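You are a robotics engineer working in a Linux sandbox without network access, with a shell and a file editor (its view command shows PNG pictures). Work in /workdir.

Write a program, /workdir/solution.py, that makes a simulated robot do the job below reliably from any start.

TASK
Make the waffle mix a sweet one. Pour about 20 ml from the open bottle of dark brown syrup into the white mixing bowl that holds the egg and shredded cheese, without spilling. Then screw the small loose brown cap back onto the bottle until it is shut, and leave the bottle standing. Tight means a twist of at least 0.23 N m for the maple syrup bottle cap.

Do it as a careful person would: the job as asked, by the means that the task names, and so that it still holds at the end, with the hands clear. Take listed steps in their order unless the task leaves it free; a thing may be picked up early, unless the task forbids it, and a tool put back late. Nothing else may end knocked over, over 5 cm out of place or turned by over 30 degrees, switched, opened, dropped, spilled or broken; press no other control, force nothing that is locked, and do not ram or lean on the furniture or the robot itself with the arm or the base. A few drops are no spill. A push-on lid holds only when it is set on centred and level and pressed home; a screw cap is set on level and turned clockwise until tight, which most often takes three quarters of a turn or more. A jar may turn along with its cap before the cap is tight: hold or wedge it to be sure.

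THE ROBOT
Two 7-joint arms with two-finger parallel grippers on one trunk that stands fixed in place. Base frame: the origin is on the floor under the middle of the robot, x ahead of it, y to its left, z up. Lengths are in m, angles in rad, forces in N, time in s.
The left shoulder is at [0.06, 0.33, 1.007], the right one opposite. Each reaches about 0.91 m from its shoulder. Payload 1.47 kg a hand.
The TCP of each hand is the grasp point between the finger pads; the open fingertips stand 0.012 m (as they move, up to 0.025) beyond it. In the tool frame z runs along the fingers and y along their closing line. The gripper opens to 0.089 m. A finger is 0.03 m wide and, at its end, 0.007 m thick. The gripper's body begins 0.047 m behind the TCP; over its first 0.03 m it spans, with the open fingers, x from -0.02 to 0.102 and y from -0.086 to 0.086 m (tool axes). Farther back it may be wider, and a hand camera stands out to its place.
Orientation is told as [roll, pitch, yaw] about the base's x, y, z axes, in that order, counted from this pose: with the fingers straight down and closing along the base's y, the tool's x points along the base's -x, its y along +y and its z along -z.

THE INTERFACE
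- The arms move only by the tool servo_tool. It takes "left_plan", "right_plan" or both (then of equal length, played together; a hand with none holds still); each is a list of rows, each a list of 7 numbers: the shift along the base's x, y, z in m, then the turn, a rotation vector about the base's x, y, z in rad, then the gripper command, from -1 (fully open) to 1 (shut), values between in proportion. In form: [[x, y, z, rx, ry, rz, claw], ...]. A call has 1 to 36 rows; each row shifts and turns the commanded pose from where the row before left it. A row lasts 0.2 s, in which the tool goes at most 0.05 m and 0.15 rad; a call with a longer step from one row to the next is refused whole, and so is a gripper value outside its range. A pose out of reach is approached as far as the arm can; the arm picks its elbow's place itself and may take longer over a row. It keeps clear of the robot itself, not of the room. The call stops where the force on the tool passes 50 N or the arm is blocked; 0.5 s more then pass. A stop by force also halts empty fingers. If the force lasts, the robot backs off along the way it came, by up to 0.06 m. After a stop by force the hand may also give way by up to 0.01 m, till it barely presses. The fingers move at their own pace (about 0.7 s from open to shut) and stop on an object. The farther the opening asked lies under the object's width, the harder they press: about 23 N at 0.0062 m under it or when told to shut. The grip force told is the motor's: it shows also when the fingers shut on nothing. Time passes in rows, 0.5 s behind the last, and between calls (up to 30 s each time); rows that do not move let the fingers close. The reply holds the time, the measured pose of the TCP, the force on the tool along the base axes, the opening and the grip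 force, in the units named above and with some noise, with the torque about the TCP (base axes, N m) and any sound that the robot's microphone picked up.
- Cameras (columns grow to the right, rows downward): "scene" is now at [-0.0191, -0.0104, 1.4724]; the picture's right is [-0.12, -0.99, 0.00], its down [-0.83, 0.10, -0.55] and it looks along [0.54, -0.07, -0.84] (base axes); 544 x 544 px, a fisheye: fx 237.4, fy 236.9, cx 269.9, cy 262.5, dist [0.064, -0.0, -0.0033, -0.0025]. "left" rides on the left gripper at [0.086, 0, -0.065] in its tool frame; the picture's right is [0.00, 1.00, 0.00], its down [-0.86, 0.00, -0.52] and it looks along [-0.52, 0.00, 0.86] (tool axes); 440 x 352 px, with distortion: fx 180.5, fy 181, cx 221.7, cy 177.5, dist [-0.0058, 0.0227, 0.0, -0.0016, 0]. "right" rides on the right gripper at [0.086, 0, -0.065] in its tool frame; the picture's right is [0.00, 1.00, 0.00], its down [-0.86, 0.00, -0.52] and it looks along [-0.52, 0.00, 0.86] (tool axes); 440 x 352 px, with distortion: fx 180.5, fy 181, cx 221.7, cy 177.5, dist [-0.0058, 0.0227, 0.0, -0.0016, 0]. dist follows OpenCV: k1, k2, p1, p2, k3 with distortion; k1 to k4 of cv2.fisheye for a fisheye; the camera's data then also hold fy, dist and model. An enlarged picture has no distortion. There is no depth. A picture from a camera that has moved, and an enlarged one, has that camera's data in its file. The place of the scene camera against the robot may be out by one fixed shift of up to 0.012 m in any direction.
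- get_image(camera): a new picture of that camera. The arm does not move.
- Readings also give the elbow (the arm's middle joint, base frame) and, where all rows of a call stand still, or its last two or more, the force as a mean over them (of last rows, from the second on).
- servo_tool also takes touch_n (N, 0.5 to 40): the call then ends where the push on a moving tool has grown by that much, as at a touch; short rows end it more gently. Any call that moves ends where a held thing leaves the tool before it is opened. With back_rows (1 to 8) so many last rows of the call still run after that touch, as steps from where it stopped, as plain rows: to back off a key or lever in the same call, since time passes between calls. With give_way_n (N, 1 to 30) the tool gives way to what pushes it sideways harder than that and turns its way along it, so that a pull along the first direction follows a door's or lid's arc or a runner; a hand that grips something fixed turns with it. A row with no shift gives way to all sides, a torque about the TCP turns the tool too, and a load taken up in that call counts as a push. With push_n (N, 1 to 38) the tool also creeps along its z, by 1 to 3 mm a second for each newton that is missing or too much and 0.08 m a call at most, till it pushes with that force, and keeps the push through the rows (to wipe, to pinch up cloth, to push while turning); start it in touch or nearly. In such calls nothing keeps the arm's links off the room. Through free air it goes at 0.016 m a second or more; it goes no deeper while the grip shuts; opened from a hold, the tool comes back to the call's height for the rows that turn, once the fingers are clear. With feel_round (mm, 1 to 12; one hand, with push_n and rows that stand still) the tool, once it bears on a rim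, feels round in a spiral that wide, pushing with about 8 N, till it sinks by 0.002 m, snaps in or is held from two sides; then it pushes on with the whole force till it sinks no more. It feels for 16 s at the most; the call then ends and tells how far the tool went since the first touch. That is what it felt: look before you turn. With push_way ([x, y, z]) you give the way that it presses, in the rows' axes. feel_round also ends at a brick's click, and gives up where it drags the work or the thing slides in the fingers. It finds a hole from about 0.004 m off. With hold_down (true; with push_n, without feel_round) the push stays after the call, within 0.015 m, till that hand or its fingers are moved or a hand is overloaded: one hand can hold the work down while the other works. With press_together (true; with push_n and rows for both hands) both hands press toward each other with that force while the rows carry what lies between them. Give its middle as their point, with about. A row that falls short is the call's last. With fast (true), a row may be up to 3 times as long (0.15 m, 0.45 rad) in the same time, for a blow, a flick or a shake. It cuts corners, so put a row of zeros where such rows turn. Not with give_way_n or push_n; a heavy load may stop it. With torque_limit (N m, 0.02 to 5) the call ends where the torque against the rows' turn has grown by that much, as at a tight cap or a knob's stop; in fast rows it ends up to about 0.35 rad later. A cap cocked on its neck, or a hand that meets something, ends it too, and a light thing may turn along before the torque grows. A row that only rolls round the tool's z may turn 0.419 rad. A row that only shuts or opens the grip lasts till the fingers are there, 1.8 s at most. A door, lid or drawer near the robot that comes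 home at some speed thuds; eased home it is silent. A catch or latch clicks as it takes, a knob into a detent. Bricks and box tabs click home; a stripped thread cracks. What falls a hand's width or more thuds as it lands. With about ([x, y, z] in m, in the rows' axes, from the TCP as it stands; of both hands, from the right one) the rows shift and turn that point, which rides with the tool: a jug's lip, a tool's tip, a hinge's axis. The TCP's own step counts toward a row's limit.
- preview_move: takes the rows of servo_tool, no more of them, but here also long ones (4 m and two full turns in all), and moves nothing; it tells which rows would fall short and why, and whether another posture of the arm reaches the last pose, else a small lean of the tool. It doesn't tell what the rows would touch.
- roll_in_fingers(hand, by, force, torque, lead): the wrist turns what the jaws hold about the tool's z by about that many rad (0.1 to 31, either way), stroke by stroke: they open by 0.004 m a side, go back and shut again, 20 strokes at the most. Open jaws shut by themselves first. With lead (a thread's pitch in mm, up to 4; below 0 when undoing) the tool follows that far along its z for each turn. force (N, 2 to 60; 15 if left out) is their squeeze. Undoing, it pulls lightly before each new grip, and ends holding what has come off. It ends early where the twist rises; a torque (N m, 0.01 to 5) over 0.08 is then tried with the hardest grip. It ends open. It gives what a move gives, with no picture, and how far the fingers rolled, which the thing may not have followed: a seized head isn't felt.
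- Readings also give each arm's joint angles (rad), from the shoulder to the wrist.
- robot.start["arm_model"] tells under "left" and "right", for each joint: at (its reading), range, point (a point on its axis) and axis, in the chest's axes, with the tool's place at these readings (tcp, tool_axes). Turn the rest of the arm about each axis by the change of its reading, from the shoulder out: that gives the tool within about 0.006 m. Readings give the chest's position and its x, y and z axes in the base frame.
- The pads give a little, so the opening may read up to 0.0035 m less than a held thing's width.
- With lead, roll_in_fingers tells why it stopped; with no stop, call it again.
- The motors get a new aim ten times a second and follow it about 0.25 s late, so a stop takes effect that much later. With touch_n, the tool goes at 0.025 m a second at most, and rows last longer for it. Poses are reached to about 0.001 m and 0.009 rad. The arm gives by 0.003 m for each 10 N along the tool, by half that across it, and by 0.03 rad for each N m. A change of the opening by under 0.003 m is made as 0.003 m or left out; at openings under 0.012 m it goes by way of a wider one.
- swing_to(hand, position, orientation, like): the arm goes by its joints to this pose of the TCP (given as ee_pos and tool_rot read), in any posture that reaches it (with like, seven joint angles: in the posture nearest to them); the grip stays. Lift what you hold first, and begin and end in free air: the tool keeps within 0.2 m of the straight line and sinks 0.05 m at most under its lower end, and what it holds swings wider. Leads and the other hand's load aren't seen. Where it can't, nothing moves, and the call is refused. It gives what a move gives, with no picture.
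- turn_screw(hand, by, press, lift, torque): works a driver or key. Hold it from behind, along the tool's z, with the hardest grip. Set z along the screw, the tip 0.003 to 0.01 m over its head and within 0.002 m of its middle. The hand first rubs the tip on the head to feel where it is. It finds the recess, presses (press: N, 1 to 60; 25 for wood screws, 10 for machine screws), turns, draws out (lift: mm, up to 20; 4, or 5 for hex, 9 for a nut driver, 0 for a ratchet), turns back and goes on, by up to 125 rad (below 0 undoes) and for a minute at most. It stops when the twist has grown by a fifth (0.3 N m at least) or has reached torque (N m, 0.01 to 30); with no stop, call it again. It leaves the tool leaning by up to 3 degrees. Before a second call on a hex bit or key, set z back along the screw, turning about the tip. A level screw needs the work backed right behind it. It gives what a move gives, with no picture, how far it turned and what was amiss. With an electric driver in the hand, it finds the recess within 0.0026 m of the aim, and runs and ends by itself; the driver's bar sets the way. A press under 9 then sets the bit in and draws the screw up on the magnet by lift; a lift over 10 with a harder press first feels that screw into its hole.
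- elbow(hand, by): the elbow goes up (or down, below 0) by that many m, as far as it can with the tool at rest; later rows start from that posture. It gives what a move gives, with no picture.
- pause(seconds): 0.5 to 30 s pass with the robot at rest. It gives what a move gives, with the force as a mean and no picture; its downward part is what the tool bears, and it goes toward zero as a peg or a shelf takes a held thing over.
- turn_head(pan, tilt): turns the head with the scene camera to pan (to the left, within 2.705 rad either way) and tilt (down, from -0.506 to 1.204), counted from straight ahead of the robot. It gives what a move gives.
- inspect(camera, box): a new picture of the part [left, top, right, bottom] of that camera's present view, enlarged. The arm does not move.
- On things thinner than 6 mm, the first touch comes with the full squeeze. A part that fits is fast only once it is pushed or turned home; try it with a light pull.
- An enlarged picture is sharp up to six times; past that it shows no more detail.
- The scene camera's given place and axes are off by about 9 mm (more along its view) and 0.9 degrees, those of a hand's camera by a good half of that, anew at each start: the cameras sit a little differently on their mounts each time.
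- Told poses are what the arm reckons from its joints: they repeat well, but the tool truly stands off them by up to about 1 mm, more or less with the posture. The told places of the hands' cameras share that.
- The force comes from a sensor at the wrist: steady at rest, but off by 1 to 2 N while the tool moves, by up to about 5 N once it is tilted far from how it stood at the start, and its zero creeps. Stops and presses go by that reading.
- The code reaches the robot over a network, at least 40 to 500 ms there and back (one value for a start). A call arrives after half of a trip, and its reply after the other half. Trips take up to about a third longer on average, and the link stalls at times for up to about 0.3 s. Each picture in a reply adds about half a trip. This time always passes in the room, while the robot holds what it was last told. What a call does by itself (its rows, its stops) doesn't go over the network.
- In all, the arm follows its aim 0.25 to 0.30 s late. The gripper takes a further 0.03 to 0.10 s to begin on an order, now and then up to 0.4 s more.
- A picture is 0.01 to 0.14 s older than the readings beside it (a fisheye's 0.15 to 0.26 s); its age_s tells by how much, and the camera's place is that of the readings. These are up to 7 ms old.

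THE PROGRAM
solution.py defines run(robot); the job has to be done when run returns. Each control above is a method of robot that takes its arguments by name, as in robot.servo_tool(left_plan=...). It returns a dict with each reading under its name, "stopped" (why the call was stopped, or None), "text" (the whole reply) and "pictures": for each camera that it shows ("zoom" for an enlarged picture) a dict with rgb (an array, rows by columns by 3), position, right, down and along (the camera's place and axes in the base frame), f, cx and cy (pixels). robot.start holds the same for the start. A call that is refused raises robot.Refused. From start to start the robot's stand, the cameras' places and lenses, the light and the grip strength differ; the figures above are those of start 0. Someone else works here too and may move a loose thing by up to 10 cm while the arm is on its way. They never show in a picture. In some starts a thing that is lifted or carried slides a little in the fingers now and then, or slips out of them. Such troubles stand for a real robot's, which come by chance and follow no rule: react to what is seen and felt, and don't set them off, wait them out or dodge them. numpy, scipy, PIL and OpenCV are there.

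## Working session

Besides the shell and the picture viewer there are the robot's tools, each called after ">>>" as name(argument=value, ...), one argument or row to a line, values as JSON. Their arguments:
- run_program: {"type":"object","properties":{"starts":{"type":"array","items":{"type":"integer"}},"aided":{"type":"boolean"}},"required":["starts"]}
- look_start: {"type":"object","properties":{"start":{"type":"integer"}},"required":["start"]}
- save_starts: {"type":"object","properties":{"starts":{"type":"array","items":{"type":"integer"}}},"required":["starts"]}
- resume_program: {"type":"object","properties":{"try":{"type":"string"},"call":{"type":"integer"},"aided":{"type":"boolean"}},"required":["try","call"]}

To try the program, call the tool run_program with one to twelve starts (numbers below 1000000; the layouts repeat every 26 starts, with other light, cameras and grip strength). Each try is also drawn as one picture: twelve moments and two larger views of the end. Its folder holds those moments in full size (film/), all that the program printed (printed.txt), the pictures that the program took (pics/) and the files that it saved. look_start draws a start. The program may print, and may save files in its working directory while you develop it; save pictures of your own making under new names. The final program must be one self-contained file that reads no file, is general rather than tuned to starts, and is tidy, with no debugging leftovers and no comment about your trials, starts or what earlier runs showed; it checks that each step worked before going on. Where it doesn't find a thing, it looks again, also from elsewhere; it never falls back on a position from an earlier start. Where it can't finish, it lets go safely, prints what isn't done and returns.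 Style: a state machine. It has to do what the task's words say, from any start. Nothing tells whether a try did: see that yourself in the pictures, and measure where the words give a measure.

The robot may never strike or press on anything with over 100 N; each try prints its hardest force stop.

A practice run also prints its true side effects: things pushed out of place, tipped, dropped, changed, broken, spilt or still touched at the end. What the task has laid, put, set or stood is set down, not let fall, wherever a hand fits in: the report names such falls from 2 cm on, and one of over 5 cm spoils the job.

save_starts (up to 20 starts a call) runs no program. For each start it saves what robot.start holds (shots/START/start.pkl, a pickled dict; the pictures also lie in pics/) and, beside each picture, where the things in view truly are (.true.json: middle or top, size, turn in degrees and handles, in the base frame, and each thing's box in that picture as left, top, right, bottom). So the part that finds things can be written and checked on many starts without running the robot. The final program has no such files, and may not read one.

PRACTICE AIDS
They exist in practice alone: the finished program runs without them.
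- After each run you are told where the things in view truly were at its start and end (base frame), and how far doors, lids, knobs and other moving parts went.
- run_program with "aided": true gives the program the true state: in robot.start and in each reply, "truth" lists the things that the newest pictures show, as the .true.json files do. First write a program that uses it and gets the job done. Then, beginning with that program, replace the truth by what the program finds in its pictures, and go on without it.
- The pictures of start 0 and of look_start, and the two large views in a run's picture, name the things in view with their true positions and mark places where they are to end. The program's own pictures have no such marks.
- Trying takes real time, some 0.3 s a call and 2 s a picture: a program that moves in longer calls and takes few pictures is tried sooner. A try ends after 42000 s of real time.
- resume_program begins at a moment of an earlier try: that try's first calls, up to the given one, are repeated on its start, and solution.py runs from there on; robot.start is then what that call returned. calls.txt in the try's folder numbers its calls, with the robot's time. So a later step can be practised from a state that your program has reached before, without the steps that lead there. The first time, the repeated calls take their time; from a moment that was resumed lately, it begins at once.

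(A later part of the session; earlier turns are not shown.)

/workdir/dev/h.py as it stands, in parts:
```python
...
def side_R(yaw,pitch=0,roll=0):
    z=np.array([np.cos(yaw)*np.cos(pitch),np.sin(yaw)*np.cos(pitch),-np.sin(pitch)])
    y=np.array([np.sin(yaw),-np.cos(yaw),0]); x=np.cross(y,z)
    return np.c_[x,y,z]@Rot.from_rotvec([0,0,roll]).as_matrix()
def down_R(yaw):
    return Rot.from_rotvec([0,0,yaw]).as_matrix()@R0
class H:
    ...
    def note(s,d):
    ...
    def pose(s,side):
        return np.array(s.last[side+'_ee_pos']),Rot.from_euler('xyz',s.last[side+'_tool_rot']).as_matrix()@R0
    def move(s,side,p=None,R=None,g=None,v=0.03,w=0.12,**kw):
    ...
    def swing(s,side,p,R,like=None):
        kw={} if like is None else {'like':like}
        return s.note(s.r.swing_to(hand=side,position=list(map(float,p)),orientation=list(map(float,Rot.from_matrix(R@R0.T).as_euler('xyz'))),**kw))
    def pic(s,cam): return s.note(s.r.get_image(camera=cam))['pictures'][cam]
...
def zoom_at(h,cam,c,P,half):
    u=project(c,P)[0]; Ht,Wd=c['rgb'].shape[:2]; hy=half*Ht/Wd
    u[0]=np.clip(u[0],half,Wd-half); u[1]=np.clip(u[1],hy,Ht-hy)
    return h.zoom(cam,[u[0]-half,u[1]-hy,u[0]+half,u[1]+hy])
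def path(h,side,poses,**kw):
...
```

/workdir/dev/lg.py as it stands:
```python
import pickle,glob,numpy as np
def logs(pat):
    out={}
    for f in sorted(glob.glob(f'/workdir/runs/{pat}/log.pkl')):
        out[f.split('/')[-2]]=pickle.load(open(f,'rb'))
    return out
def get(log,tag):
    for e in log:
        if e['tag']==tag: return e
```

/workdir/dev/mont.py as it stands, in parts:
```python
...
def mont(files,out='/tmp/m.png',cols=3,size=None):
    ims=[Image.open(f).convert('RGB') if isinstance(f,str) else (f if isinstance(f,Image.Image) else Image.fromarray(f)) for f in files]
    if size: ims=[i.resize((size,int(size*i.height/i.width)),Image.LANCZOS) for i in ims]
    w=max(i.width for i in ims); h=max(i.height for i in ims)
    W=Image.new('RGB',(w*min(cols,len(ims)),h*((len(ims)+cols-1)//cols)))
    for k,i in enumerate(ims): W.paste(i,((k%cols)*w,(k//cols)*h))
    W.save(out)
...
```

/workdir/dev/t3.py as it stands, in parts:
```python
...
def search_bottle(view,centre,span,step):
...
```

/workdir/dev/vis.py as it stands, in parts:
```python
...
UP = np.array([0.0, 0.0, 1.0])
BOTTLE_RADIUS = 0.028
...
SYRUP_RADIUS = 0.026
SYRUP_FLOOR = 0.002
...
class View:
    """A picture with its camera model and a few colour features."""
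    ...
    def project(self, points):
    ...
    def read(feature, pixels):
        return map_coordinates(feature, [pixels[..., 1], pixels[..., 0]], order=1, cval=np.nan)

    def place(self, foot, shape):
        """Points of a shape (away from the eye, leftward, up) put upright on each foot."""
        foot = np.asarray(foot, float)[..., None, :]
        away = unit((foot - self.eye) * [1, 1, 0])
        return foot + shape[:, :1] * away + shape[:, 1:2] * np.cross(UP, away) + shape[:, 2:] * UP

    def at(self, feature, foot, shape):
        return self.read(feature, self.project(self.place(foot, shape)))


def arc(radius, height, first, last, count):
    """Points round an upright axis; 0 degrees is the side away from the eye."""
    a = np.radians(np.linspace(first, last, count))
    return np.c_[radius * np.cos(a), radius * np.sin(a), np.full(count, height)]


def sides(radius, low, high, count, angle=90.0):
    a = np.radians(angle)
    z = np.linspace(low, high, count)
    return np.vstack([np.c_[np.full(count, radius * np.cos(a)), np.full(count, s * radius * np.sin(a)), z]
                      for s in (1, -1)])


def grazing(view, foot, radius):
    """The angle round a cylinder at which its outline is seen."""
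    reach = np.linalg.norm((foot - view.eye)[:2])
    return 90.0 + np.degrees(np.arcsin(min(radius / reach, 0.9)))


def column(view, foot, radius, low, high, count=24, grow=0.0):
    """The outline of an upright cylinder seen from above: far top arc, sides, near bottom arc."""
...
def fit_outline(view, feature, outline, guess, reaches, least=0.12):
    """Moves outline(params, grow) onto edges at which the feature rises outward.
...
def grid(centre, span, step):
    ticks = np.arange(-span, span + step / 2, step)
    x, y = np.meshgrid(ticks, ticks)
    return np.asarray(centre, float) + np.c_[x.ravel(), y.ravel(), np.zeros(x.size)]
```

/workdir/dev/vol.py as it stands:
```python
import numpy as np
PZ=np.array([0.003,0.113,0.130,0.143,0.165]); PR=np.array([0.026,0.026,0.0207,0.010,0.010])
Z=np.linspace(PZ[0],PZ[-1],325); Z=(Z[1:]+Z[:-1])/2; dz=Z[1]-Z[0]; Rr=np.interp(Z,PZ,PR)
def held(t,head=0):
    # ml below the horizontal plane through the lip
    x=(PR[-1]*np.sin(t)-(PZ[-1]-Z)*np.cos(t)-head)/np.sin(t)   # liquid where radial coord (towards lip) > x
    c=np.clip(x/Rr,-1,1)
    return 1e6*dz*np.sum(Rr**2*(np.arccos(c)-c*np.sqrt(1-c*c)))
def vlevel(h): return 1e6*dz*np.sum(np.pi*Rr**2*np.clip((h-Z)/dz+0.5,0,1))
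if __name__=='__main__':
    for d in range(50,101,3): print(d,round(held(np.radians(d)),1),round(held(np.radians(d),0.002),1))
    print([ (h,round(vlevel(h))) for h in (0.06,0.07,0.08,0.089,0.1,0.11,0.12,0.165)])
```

View /tmp/m.png

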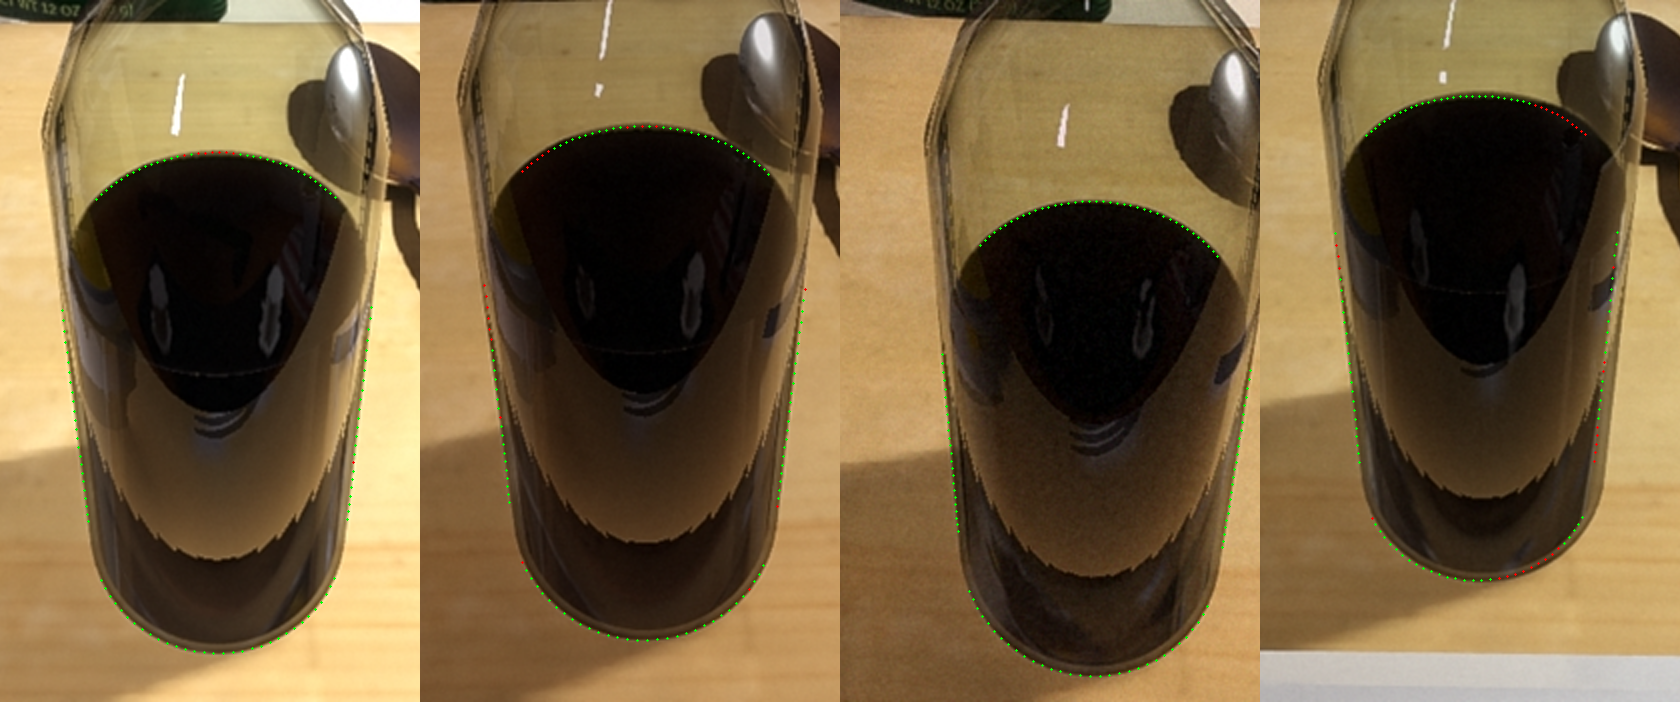

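```bash
cd /workdir/dev; cat > t5.py <<'EOF'
from vis import *; from lg import *; from mont import *
from t3 import search_bottle
np.set_printoptions(precision=2,suppress=True,linewidth=160)
def outline(view,p,grow):
    foot=p[:3]; level=p[3]; rs=p[4]; lean=p[5]
    r=BOTTLE_RADIUS+grow
    s=np.vstack([arc(rs+grow,level+grow/2,-75,75,40),
        sides(r,0.006,0.108,24,grazing(view,foot,r)), arc(r,-grow/2,120,240,32)])
    s[:,1]+=lean*s[:,2]/0.1
    return view.place(foot,s)
if __name__=='__main__':
  L=logs('011*'); ims=[]; profs=[]
  for k,log in L.items():
    for tag in ('right_near_zoom','right_near2_zoom','right_far'):
        e=get(log,tag); v=View(e['pic']); B=np.array(e['truth']['maple syrup bottle']['centre']); B[2]=0.934
        s,foot,h=search_bottle(v,B,0.03,0.003)
        lin=np.exp(v.light); lin/=np.nanmedian(v.at(lin,foot,arc(0.035,0,100,260,20)))
        p,ok=fit_outline(v,lin,lambda p,g: outline(v,p,g),np.r_[foot,h,0.0255,0],[4,2,1.2,1.2],0.05)
        print(k,tag[6:11],(p[:3]-B)*1000,p[3:]*1000,np.array([x.mean() for x in (ok[:40],ok[40:88],ok[88:])]))
        if tag=='right_near_zoom' and len(ims)<4:
            im=cv2.resize(e['pic']['rgb'],None,fx=2,fy=2,interpolation=cv2.INTER_CUBIC)
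            for u,o in zip(v.project(outline(v,p,0)),ok): cv2.circle(im,(int(u[0]*2+0.5+0.5),int(u[1]*2+1)),1,(0,255,0) if o else (255,0,0),-1)
            ims.append(im[:,230:650])
  mont(ims,cols=4)
EOF
python t5.py
```

```text
011_start1 near_ [ 1.35 -0.38  2.86] [81.24 26.24 -0.18] [1.   0.94 1.  ]
011_start1 near2 [ 2.11 -0.52  2.7 ] [81.21 26.27 -0.16] [1.   0.94 1.  ]
011_start1 far [ 14.41   0.1  -11.33] [85.38 27.82  0.68] [1. 1. 1.]
011_start2 near_ [-0.8  -2.62 13.02] [79.86 26.42  0.98] [1.  0.9 1. ]
011_start2 near2 [-0.54 -2.56 13.16] [79.97 26.38  0.97] [1.   0.92 1.  ]
011_start2 far [10.06 -2.84  1.16] [83.59 27.43  1.92] [1. 1. 1.]
011_start3 near_ [-2.74 -7.38  2.82] [71.19 26.16 -0.15] [1.  0.9 1. ]
011_start3 near2 [-2.01 -6.96  2.68] [71.21 26.17 -0.15] [1.   0.92 1.  ]
011_start3 far [ 7.84 -7.03 -9.92] [74.81 27.16  0.7 ] [1.   0.96 1.  ]
011_start4 near_ [14.05 -2.27  3.37] [84.95 25.92  0.3 ] [1.   0.81 1.  ]
011_start4 near2 [14.42 -2.26  3.15] [85.   25.94  0.3 ] [1.   0.79 1.  ]
011_start4 far [ 28.01  -3.2  -10.36] [88.8  28.13  0.61] [1. 1. 1.]
011_start5 near_ [-8.06  2.85  4.46] [91.64 25.94 -0.56] [0.97 0.9  0.94]
011_start5 near2 [-7.72  3.34  4.79] [91.64 25.91 -0.57] [0.97 0.94 0.91]
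011_start5 far [  4.41   3.78 -11.13] [95.93 29.09 -0.75] [1. 1. 1.]
011_start6 near_ [4.69 3.83 0.05] [76.9  26.22 -0.07] [1.   0.94 1.  ]
011_start6 near2 [4.29 3.91 0.1 ] [76.81 26.27 -0.08] [1.   0.94 1.  ]
011_start6 far [ 15.26   5.31 -11.68] [80.05 27.05  0.42] [1.   0.92 1.  ]
011_start7 near_ [-11.83  -4.5    6.82] [74.15 26.17  0.14] [1.   0.92 0.53]
011_start7 near2 [-11.5   -4.2    6.72] [74.16 26.15  0.17] [1.   0.92 0.59]
011_start7 far [-4.23 -4.7  -2.86] [77.08 26.37  0.95] [1.   0.96 1.  ]
011_start8 near_ [ 4.15 -1.43  2.98] [87.89 26.06  0.28] [0.97 0.94 1.  ]
011_start8 near2 [ 4.37 -1.05  2.89] [87.91 26.17  0.29] [0.97 0.9  1.  ]
011_start8 far [12.74 -0.78 -6.32] [90.69 27.44  0.27] [1.   0.98 1.  ]
```

View /tmp/m.png

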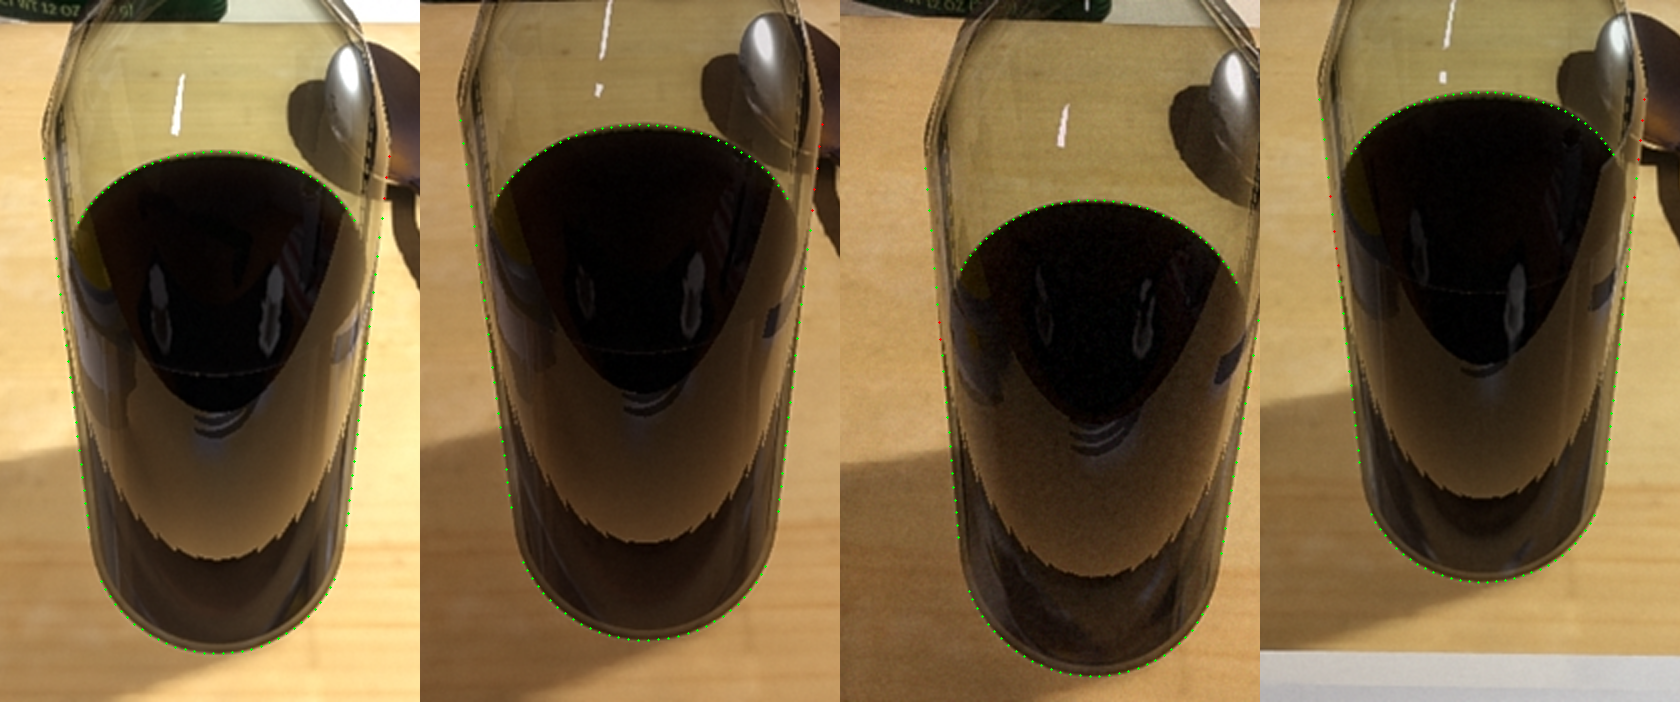

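```bash
cd /workdir/dev; cat > flow1.py <<'EOF'
import sys; sys.path.insert(0,'/workdir/dev')
from h import *
from vis import *
from t3 import search_bottle
import vol
from scipy.optimize import brentq
BN,WN,CN='maple syrup bottle','white mixing bowl','maple syrup bottle cap'
def outline(view,p,grow):
    foot=p[:3]; level=p[3]; r=BOTTLE_RADIUS+grow
    s=np.vstack([arc(0.0261+grow,level+grow/2,-75,75,40), sides(r,0.006,0.108,24,grazing(view,foot,r)), arc(r,-grow/2,120,240,32)])
    s[:,1]+=p[4]*s[:,2]/0.1
    return view.place(foot,s)
def level(pic,B):
    v=View(pic); B=np.r_[B[:2],0.934]
    best=(-9,)
    feet=grid(B,0.03,0.003)
    for h in np.arange(0.02,0.116,0.006):
        i=v.at(v.light,feet,column(v,B,SYRUP_RADIUS,SYRUP_FLOOR,h,6,-0.004))
        o=v.at(v.light,feet,column(v,B,SYRUP_RADIUS,SYRUP_FLOOR,h,6,0.005))
        s=np.nan_to_num(np.clip(o-i,-0.5,1.2)).mean(1); k=s.argmax()
        if s[k]>best[0]: best=(s[k],feet[k],h)
    _,foot,h=best
    lin=np.exp(v.light); lin/=np.nanmedian(v.at(lin,foot,arc(0.035,0,100,260,20)))
    p,ok=fit_outline(v,lin,lambda p,g: outline(v,p,g),np.r_[foot,h,0],[4,2,1.2,1.2],0.05)
    return p[3],ok.mean()
def experiment(robot,pours,floor=False):
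    h=H(robot); log=[]; rows=[]
    def T(n): return np.array(h.truth[n]['centre'])
    def keep(tag,c):
        log.append(dict(tag=tag,pic=c,truth=json.loads(json.dumps(h.truth)),read={k:v for k,v in h.last.items() if k not in('pictures','truth','text','arm_model')}))
        return c
    try:
        h.swing('left',[0.42,0.36,1.2],down_R(-np.pi/2),[0,-0.2,0,1.3,0,1.5,1.6])
        h.swing('right',[0.5,-0.3,1.17],side_R(-0.2,0),[0.3,-0.5,0,2.5,-2.5,0.7,2.6])
        h.note(robot.turn_head(pan=0.0,tilt=0.62))
        cs=keep('scene',h.pic('scene'))
        keep('scene_zoom',zoom_at(h,'scene',cs,T(WN),85))
        B=T(BN); W=T(WN); print('start',B,W)
        az=np.arctan2(B[1]+0.33,B[0]-0.06); yaw=az-0.3; R=side_R(yaw)
        def look():
            B=T(BN); G=np.array([B[0],B[1],1.014])
            h.move('right',G-0.06*R[:,2]+[0,0,0.05],R)
            c=h.pic('right'); z=keep('near_zoom',zoom_at(h,'right',c,T(BN)-[0,0,0.025],80))
            return level(z,T(BN))
        h.move('right',np.array([B[0],B[1],1.014])-0.15*R[:,2]+[0,0,0.09],R); h.pic('right'); print('far',T(BN))
        lv,q=look(); print('level',round(lv*1000,2),q)
        for excess,secs in pours:
            for attempt in range(5):
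                B=T(BN); G=np.array([B[0],B[1],1.014])
                h.move('right',G-0.002*R[:,2],R,v=0.02); h.move('right',g=1); keep('grip',h.pic('right'))
                p0=h.pose('right')[0]+[0,0,0.06]
                d=h.move('right',p0,v=0.015); keep('lift',h.pic('right'))
                sl=p0[2]+0.0025-T(BN)[2]
                if sl<0.007 and not d['stopped']: break
                print('slip',round(sl*1000),h.last['right_opening'],h.truth[BN]['tilt'])
                if h.last['right_opening']>0.05: h.move('right',p0-[0,0,0.07],R,v=0.005,touch_n=3)
                h.move('right',g=-1); look()
            onset=np.degrees(brentq(lambda t: vol.held(t)-vol.vlevel(lv),0.5,2.2))
            h.pic('scene'); W=T(WN)
            if floor: W=np.array([0.47,0.0,0])
            P=np.array([W[0],W[1],1.06])+0.095*R[:,1]; n=16
            def tilt(t): return side_R(yaw,0,-np.radians(t))
            t0=onset-6
            path(h,'right',[(p0+(P-p0)*(k/n)**1.5,tilt(t0*k/n)) for k in range(1,n+1)])
            a=np.radians(excess+6); ax=-R[:,2]; m=int(round(secs/0.2))
            r=[[0,0,0,*map(float,ax*a/3),1]]*3+[[0,0,0,0,0,0,1]]*m+[[0,0,0,*map(float,-ax*a/3),1]]*3
            ta=h.last['time_s']; d=h.note(robot.servo_tool(right_plan=r)); tb=d['time_s']
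            keep('tilt',h.pic('right')); p,Rt=h.pose('right'); intool=((T(BN)-p)@Rt*1000).round(1); tt=h.truth[BN]['tilt']
            h.note(robot.pause(seconds=1))
            path(h,'right',[(p0+(P-p0)*(k/n)**1.5,tilt(t0*k/n)) for k in range(n-1,-1,-1)])
            h.move('right',p0-[0,0,0.03],R); h.move('right',p0-[0,0,0.07],R,v=0.004,touch_n=3)
            h.move('right',g=-1)
            l2,q=look(); ml=(lv-l2)*np.pi*0.026**2*1e6
            print(f'lv {lv*1000:.1f} onset {onset:.1f} ex {excess} s {secs} dt {tb-ta:.1f} tilt {tt}/{t0:.1f} {intool} -> {ml:.2f} ml q {q:.2f}')
            rows.append(dict(lv=lv,l2=l2,onset=onset,excess=excess,secs=secs,dt=tb-ta,tilt=tt,t0=t0,ml=ml)); lv=l2
    finally:
        pickle.dump(log,open('log.pkl','wb')); json.dump(rows,open('flow.json','w'))
EOF
cat > ../solution.py <<'EOF'
import sys; sys.path.insert(0,'/workdir/dev')
from flow1 import *
def run(robot):
    experiment(robot,[(8,3),(12,3),(16,3),(12,6),(12,1)])
EOF
```

```text
(no output)
```

>>> run_program(
  starts=[11,12],
  aided=true,
)

```text
start 11: the program ran to its end; ended at 152 s after 95 calls; force stops 0; side effects: none; picture: runs/013_start11/film.png
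truly, at the start (base frame, m): maple syrup bottle middle [0.75, -0.13, 1.016], turned -90.0 degrees; white mixing bowl middle [0.715, 0.019, 0.961], turned -90.0 degrees; steel fork middle [0.652, -0.203, 0.942], turned 74.0 degrees
truly, at the end (base frame, m): maple syrup bottle middle [0.748, -0.131, 1.016], turned -78.0 degrees; white mixing bowl middle [0.715, 0.019, 0.961], turned -90.0 degrees; steel fork middle [0.652, -0.203, 0.942], turned 74.0 degrees; wooden chopping board middle [0.771, -0.066, 0.924], turned -90.0 degrees; steel spoon middle [0.823, -0.199, 0.942], turned 12.0 degrees; mini waffle maker middle [0.87, 0.074, 0.964], turned -56.0 degrees; maple syrup bottle cap middle [0.68, 0.15, 0.942], turned -90.0 degrees; fourth counter drawer middle [0.808, -0.124, 0.758], slid to 0.0 (shut 0.0, open 0.38); shredded cheese bag middle [1.012, -0.056, 1.027]; waffle maker lid middle [0.96, 0.135, 1.044], turned to 114.0 degrees (shut 0.0, open 114.0)
truly, parts that move: fourth counter drawer slides from 0 (shut) to 380 (open) mm: 0 at the start, 0 to 0 on the way, 0 at the end; waffle maker lid turns from 0 (shut) to 114 (open) degrees: 114 at the start, 114 to 114 on the way, 114 at the end; waffle maker switch slides from 0 (shut) to 12 (open) mm: 0 at the start, 0 to 0 on the way, 0 at the end
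start [ 0.75 -0.13  1.02] [0.71 0.02 0.96]
far [ 0.75 -0.13  1.02]
level 85.11 0.975
lv 85.1 onset 80.7 ex 8 s 3 dt 4.9 tilt 75/74.7 [2.7 0.4 2.8] -> 29.35 ml q 0.97
lv 71.3 onset 83.3 ex 12 s 3 dt 4.8 tilt 77/77.3 [0.8 0.2 2.7] -> 53.88 ml q 0.97
lv 45.9 onset 88.0 ex 16 s 3 dt 4.9 tilt 82/82.0 [ 1.1 -0.1  3.1] -> 60.57 ml q 0.96
lv 17.4 onset 94.1 ex 12 s 6 dt 7.8 tilt 88/88.1 [2.8 0.3 2.9] -> 12.25 ml q 0.94
lv 11.6 onset 95.8 ex 12 s 1 dt 2.9 tilt 90/89.8 [-4.1  0.2 -8.3] -> 1.11 ml q 0.94

start 12: the program ran to its end; ended at 148 s after 95 calls; force stops 0; side effects: none; picture: runs/013_start12/film.png
truly, at the start (base frame, m): maple syrup bottle middle [0.75, -0.08, 1.016], turned -90.0 degrees; white mixing bowl middle [0.715, 0.069, 0.961], turned -90.0 degrees; maple syrup bottle cap middle [0.68, 0.2, 0.942], turned -90.0 degrees
truly, at the end (base frame, m): maple syrup bottle middle [0.744, -0.079, 1.016], turned -100.0 degrees; white mixing bowl middle [0.715, 0.069, 0.961], turned -90.0 degrees; steel fork middle [0.652, -0.153, 0.942], turned 74.0 degrees; wooden chopping board middle [0.771, -0.016, 0.924], turned -90.0 degrees; steel spoon middle [0.823, -0.149, 0.942], turned 12.0 degrees; mini waffle maker middle [0.87, 0.124, 0.964], turned -56.0 degrees; maple syrup bottle cap middle [0.68, 0.2, 0.942], turned -90.0 degrees; fourth counter drawer middle [0.808, -0.074, 0.758], slid to 0.0 (shut 0.0, open 0.38); shredded cheese bag middle [1.012, -0.006, 1.027]; waffle maker lid middle [0.96, 0.185, 1.044], turned to 114.0 degrees (shut 0.0, open 114.0)
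truly, parts that move: fourth counter drawer slides from 0 (shut) to 380 (open) mm: 0 at the start, 0 to 0 on the way, 0 at the end; waffle maker lid turns from 0 (shut) to 114 (open) degrees: 114 at the start, 114 to 114 on the way, 114 at the end; waffle maker switch slides from 0 (shut) to 12 (open) mm: 0 at the start, 0 to 0 on the way, 0 at the end
start [ 0.75 -0.08  1.02] [0.71 0.07 0.96]
far [ 0.75 -0.08  1.02]
level 45.5 0.43333333333333335
lv 45.5 onset 88.1 ex 8 s 3 dt 4.9 tilt 82/82.1 [ 2.2 -0.6  0.6] -> 1.54 ml q 0.83
lv 44.8 onset 88.2 ex 12 s 3 dt 4.9 tilt 82/82.2 [ 0.7 -0.5 -0.2] -> 42.30 ml q 0.83
lv 24.9 onset 92.3 ex 16 s 3 dt 4.9 tilt 86/86.3 [-5.5 -0.6 -7.2] -> 31.44 ml q 0.83
lv 10.0 onset 96.4 ex 12 s 6 dt 7.8 tilt 91/90.4 [ 2.7 -0.4  1.3] -> 1.42 ml q 0.85
lv 9.4 onset 96.7 ex 12 s 1 dt 2.8 tilt 91/90.7 [ 1.8 -0.5  2.7] -> 0.51 ml q 0.85
```

```bash
cd /workdir/dev; python -c "
from lg import *; from mont import *
L=logs('013*')
ims=[]
for k,log in L.items():
    ims+=[e['pic']['rgb'][:,100:340] for e in log if e['tag']=='near_zoom'][:7]
    print(k,len(ims))
mont(ims,cols=6)
"; cat ../runs/013_start12/calls.txt | head -30
```

```text
013_start11 6
013_start12 12
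1 5.2 s swing_to
2 8.8 s swing_to
3 10.2 s turn_head
4 10.3 s get_image
5 10.4 s inspect
6 13.7 s servo_tool
7 13.8 s get_image
8 16.1 s servo_tool
9 16.2 s get_image
10 16.3 s inspect
11 17.9 s servo_tool
12 19.3 s servo_tool
13 19.4 s get_image
14 21.1 s servo_tool
15 21.2 s get_image
16 21.3 s get_image
17 25.2 s servo_tool
18 30.1 s servo_tool
19 30.1 s get_image
20 31.8 s pause
21 35.6 s servo_tool
22 36.6 s servo_tool
23 39.3 s servo_tool
24 40.5 s servo_tool
25 41.9 s servo_tool
26 42.0 s get_image
27 42.2 s inspect
28 43.7 s servo_tool
29 45.5 s servo_tool
30 45.6 s get_image
```

View /tmp/m.png

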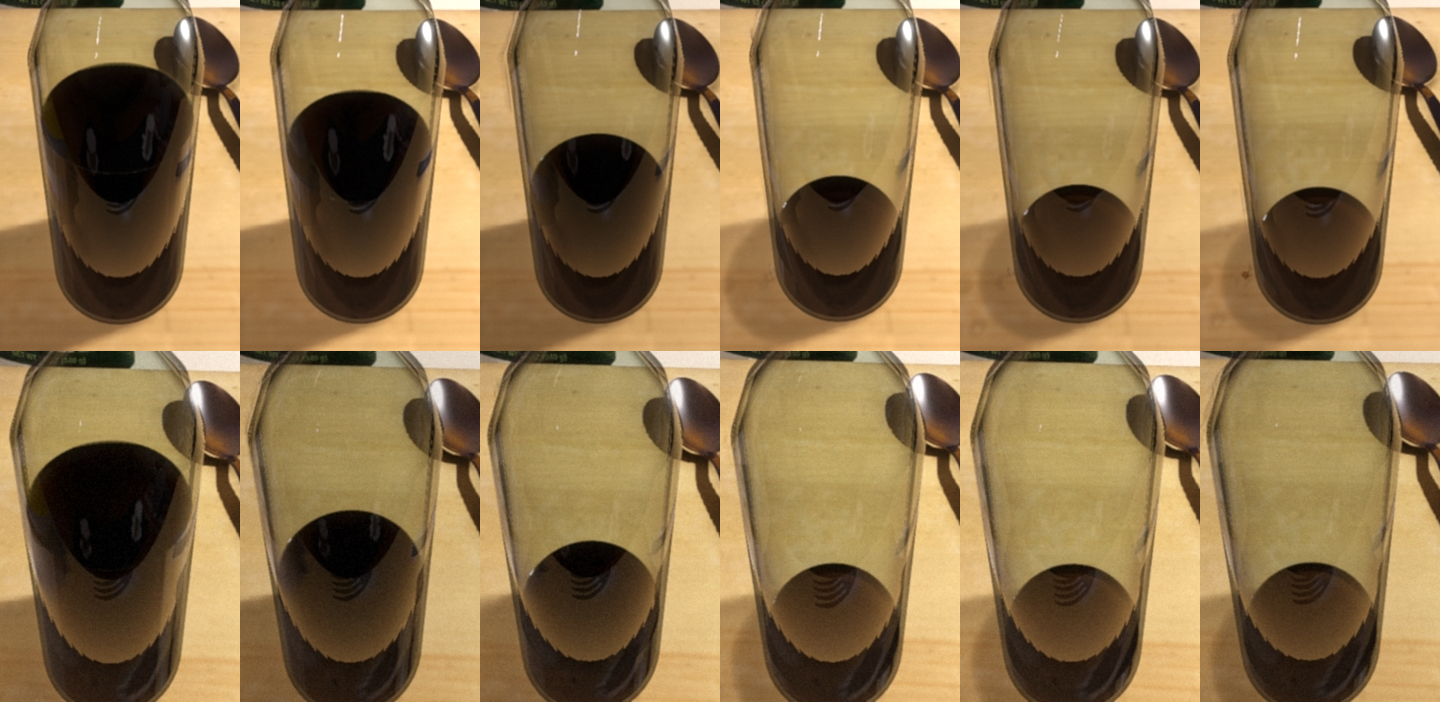

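```bash
cd /workdir/dev; python -c "
from lg import *; from mont import *
L=logs('011*')
ims=[]
for k in ['011_start2','011_start4','011_start5']:
    ims+=[get(L[k],t)['pic']['rgb'] for t in ['left_above','left_above_zoom','left_lift','left_wait']]
mont(ims,cols=4)
ims=[]
for k in ['011_start2','011_start4','011_start5']:
    ims+=[get(L[k],t)['pic']['rgb'] for t in ['right_spot','right_hover','right_hover_zoom','left_hover']]
mont(ims,cols=4,out='/tmp/m2.png')
"
```

```text
(no output)
```

View /tmp/m.png

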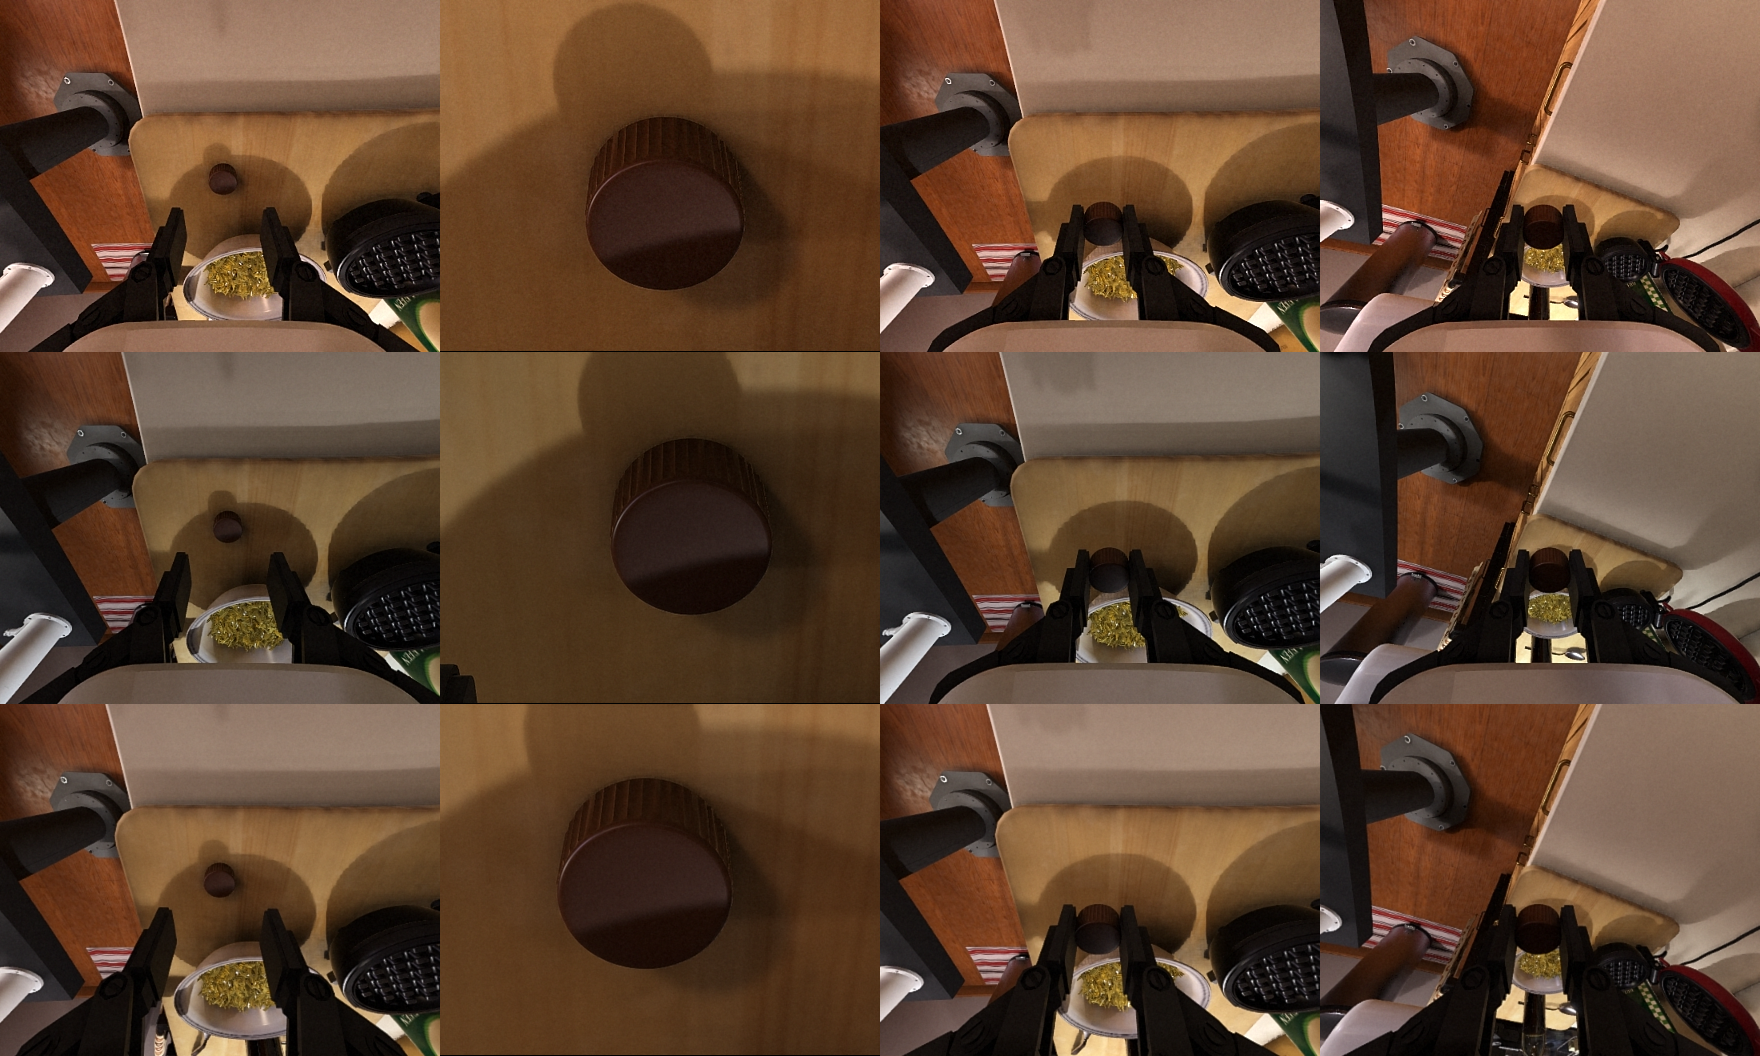

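View /tmp/m2.png

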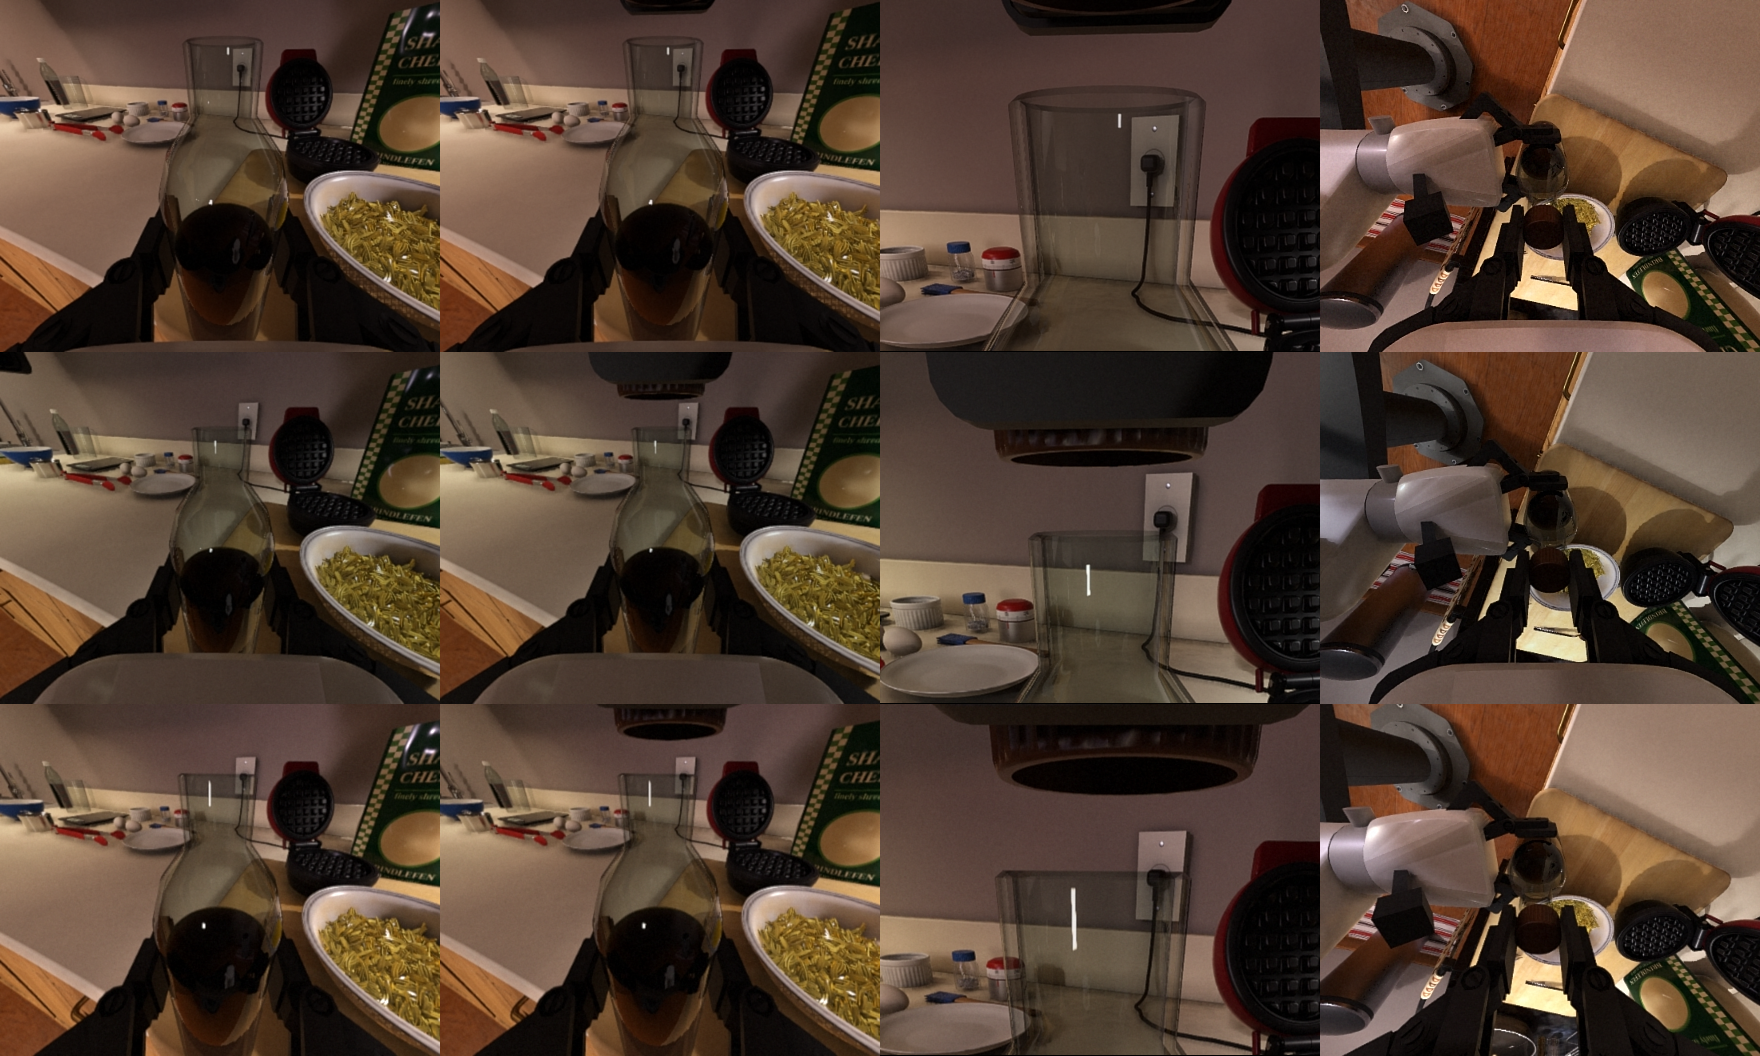

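```bash
cd /workdir/dev; cat > t6.py <<'EOF'
from vis import *; from lg import *; from mont import *
np.set_printoptions(precision=2,suppress=True,linewidth=160)
BN,CN='maple syrup bottle','maple syrup bottle cap'
def flanks(view,centres,radius,low,high,grow,n=12):
    """points on both outline edges for each candidate centre"""
    away=(centres-view.eye)*[1,1,0]; reach=np.linalg.norm(away,axis=-1,keepdims=True); away=away/reach
    r=radius+grow; s=r/reach; c=np.sqrt(1-s*s); left=np.cross(UP,away)
    z=np.linspace(low,high,n)[:,None]*UP
    return np.stack([(centres-r*s*away+k*r*c*left)[...,None,:]+z for k in (1,-1)],-3)
def score(view,centres,radius,low,high,d=0.0003,top=0.35):
    i=view.read(view.light,view.project(flanks(view,centres,radius,low,high,-d)))
    o=view.read(view.light,view.project(flanks(view,centres,radius,low,high,d)))
    return np.nan_to_num(np.clip(o-i,-0.1,top)).mean(-1).min(-1)*0.5+0.5*np.nan_to_num(np.clip(o-i,-0.1,top)).mean((-1,-2))
L=logs('011*'); ims=[]
for k,log in L.items():
    e=get(log,'right_hover_zoom')
    if e is None: continue
    v=View(e['pic']); B=np.array(e['truth'][BN]['centre']); B[2]=0.934; C=np.array(e['truth'][CN]['centre'])
    n=get(log,'right_near_zoom')
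    import t5
    from t3 import search_bottle
    vn=View(n['pic']); B0=np.array(n['truth'][BN]['centre']); B0[2]=0.934
    s,foot,h=search_bottle(vn,B0,0.03,0.003); lin=np.exp(vn.light); lin/=np.nanmedian(vn.at(lin,foot,arc(0.035,0,100,260,20)))
    p,ok=fit_outline(vn,lin,lambda p,g: t5.outline(vn,p,g),np.r_[foot,h,0.0255,0],[4,2,1.2,1.2],0.05)
    from scipy.spatial.transform import Rotation as Rot
    err=Rot.from_euler('z',e['read']['right_tool_rot'][2]*0+0.37).apply(p[:3]-B0)
    g=grid(B+err,0.006,0.0002); s=score(v,g,0.012,0.147,0.162); N=g[s.argmax()]
    best=(-9,)
    for dz in np.arange(-0.004,0.0041,0.001):
        g2=grid(C+err+[0,0,dz-0.008],0.007,0.0002); s2=score(v,g2,0.0143,0.0005,0.003,top=1.5)
        if s2.max()>best[0]: best=(s2.max(),g2[s2.argmax()])
    Cc=best[1]
    print(k,'neck',(N-B-err)[:2]*1000,round(s.max(),2),'cap',(Cc-C-err+[0,0,0.008])*1000,round(best[0],2),'rel err',((Cc-N)-(C-B))[:2]*1000)
    im=e['pic']['rgb'].copy(); im=(255*(im/255.)**0.6).astype(np.uint8)
    for u in np.r_[v.project(flanks(v,N,0.012,0.147,0.162,0)).reshape(-1,2),v.project(flanks(v,Cc,0.0143,0.0005,0.003,0,3)).reshape(-1,2)]: cv2.circle(im,(int(u[0]+.5),int(u[1]+.5)),1,(0,255,0),-1)
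    ims.append(im)
mont(ims,cols=4)
EOF
python t6.py
```

```text
011_start1 neck [6.  1.8] 0.31 cap [-0.2 -0.2 -3. ] 0.97 rel err [-6.2 -2. ]
011_start2 neck [6.  2.8] 0.34 cap [-7. -7. -4.] 0.0 rel err [-13.   -9.8]
011_start3 neck [-0.  -2.4] 0.2 cap [-4.4  2.4 -2. ] 0.14 rel err [-4.4  4.8]
011_start4 neck [5.8 3.4] 0.3 cap [-2.2  0.4 -4. ] 0.44 rel err [-8. -3.]
011_start5 neck [ 3.2 -0.2] 0.27 cap [ 1.6 -1.4 -3. ] 0.97 rel err [-1.6 -1.2]
011_start6 neck [1.8 0.6] 0.3 cap [-0.2 -4.   0. ] 0.39 rel err [-2.  -4.6]
011_start7 neck [-5.8 -4.4] 0.22 cap [ 1.   0.8 -4. ] 0.46 rel err [6.8 5.2]
011_start8 neck [6.  2.8] 0.27 cap [-0.4  1.2 -4. ] 1.0 rel err [-6.4 -1.6]
```

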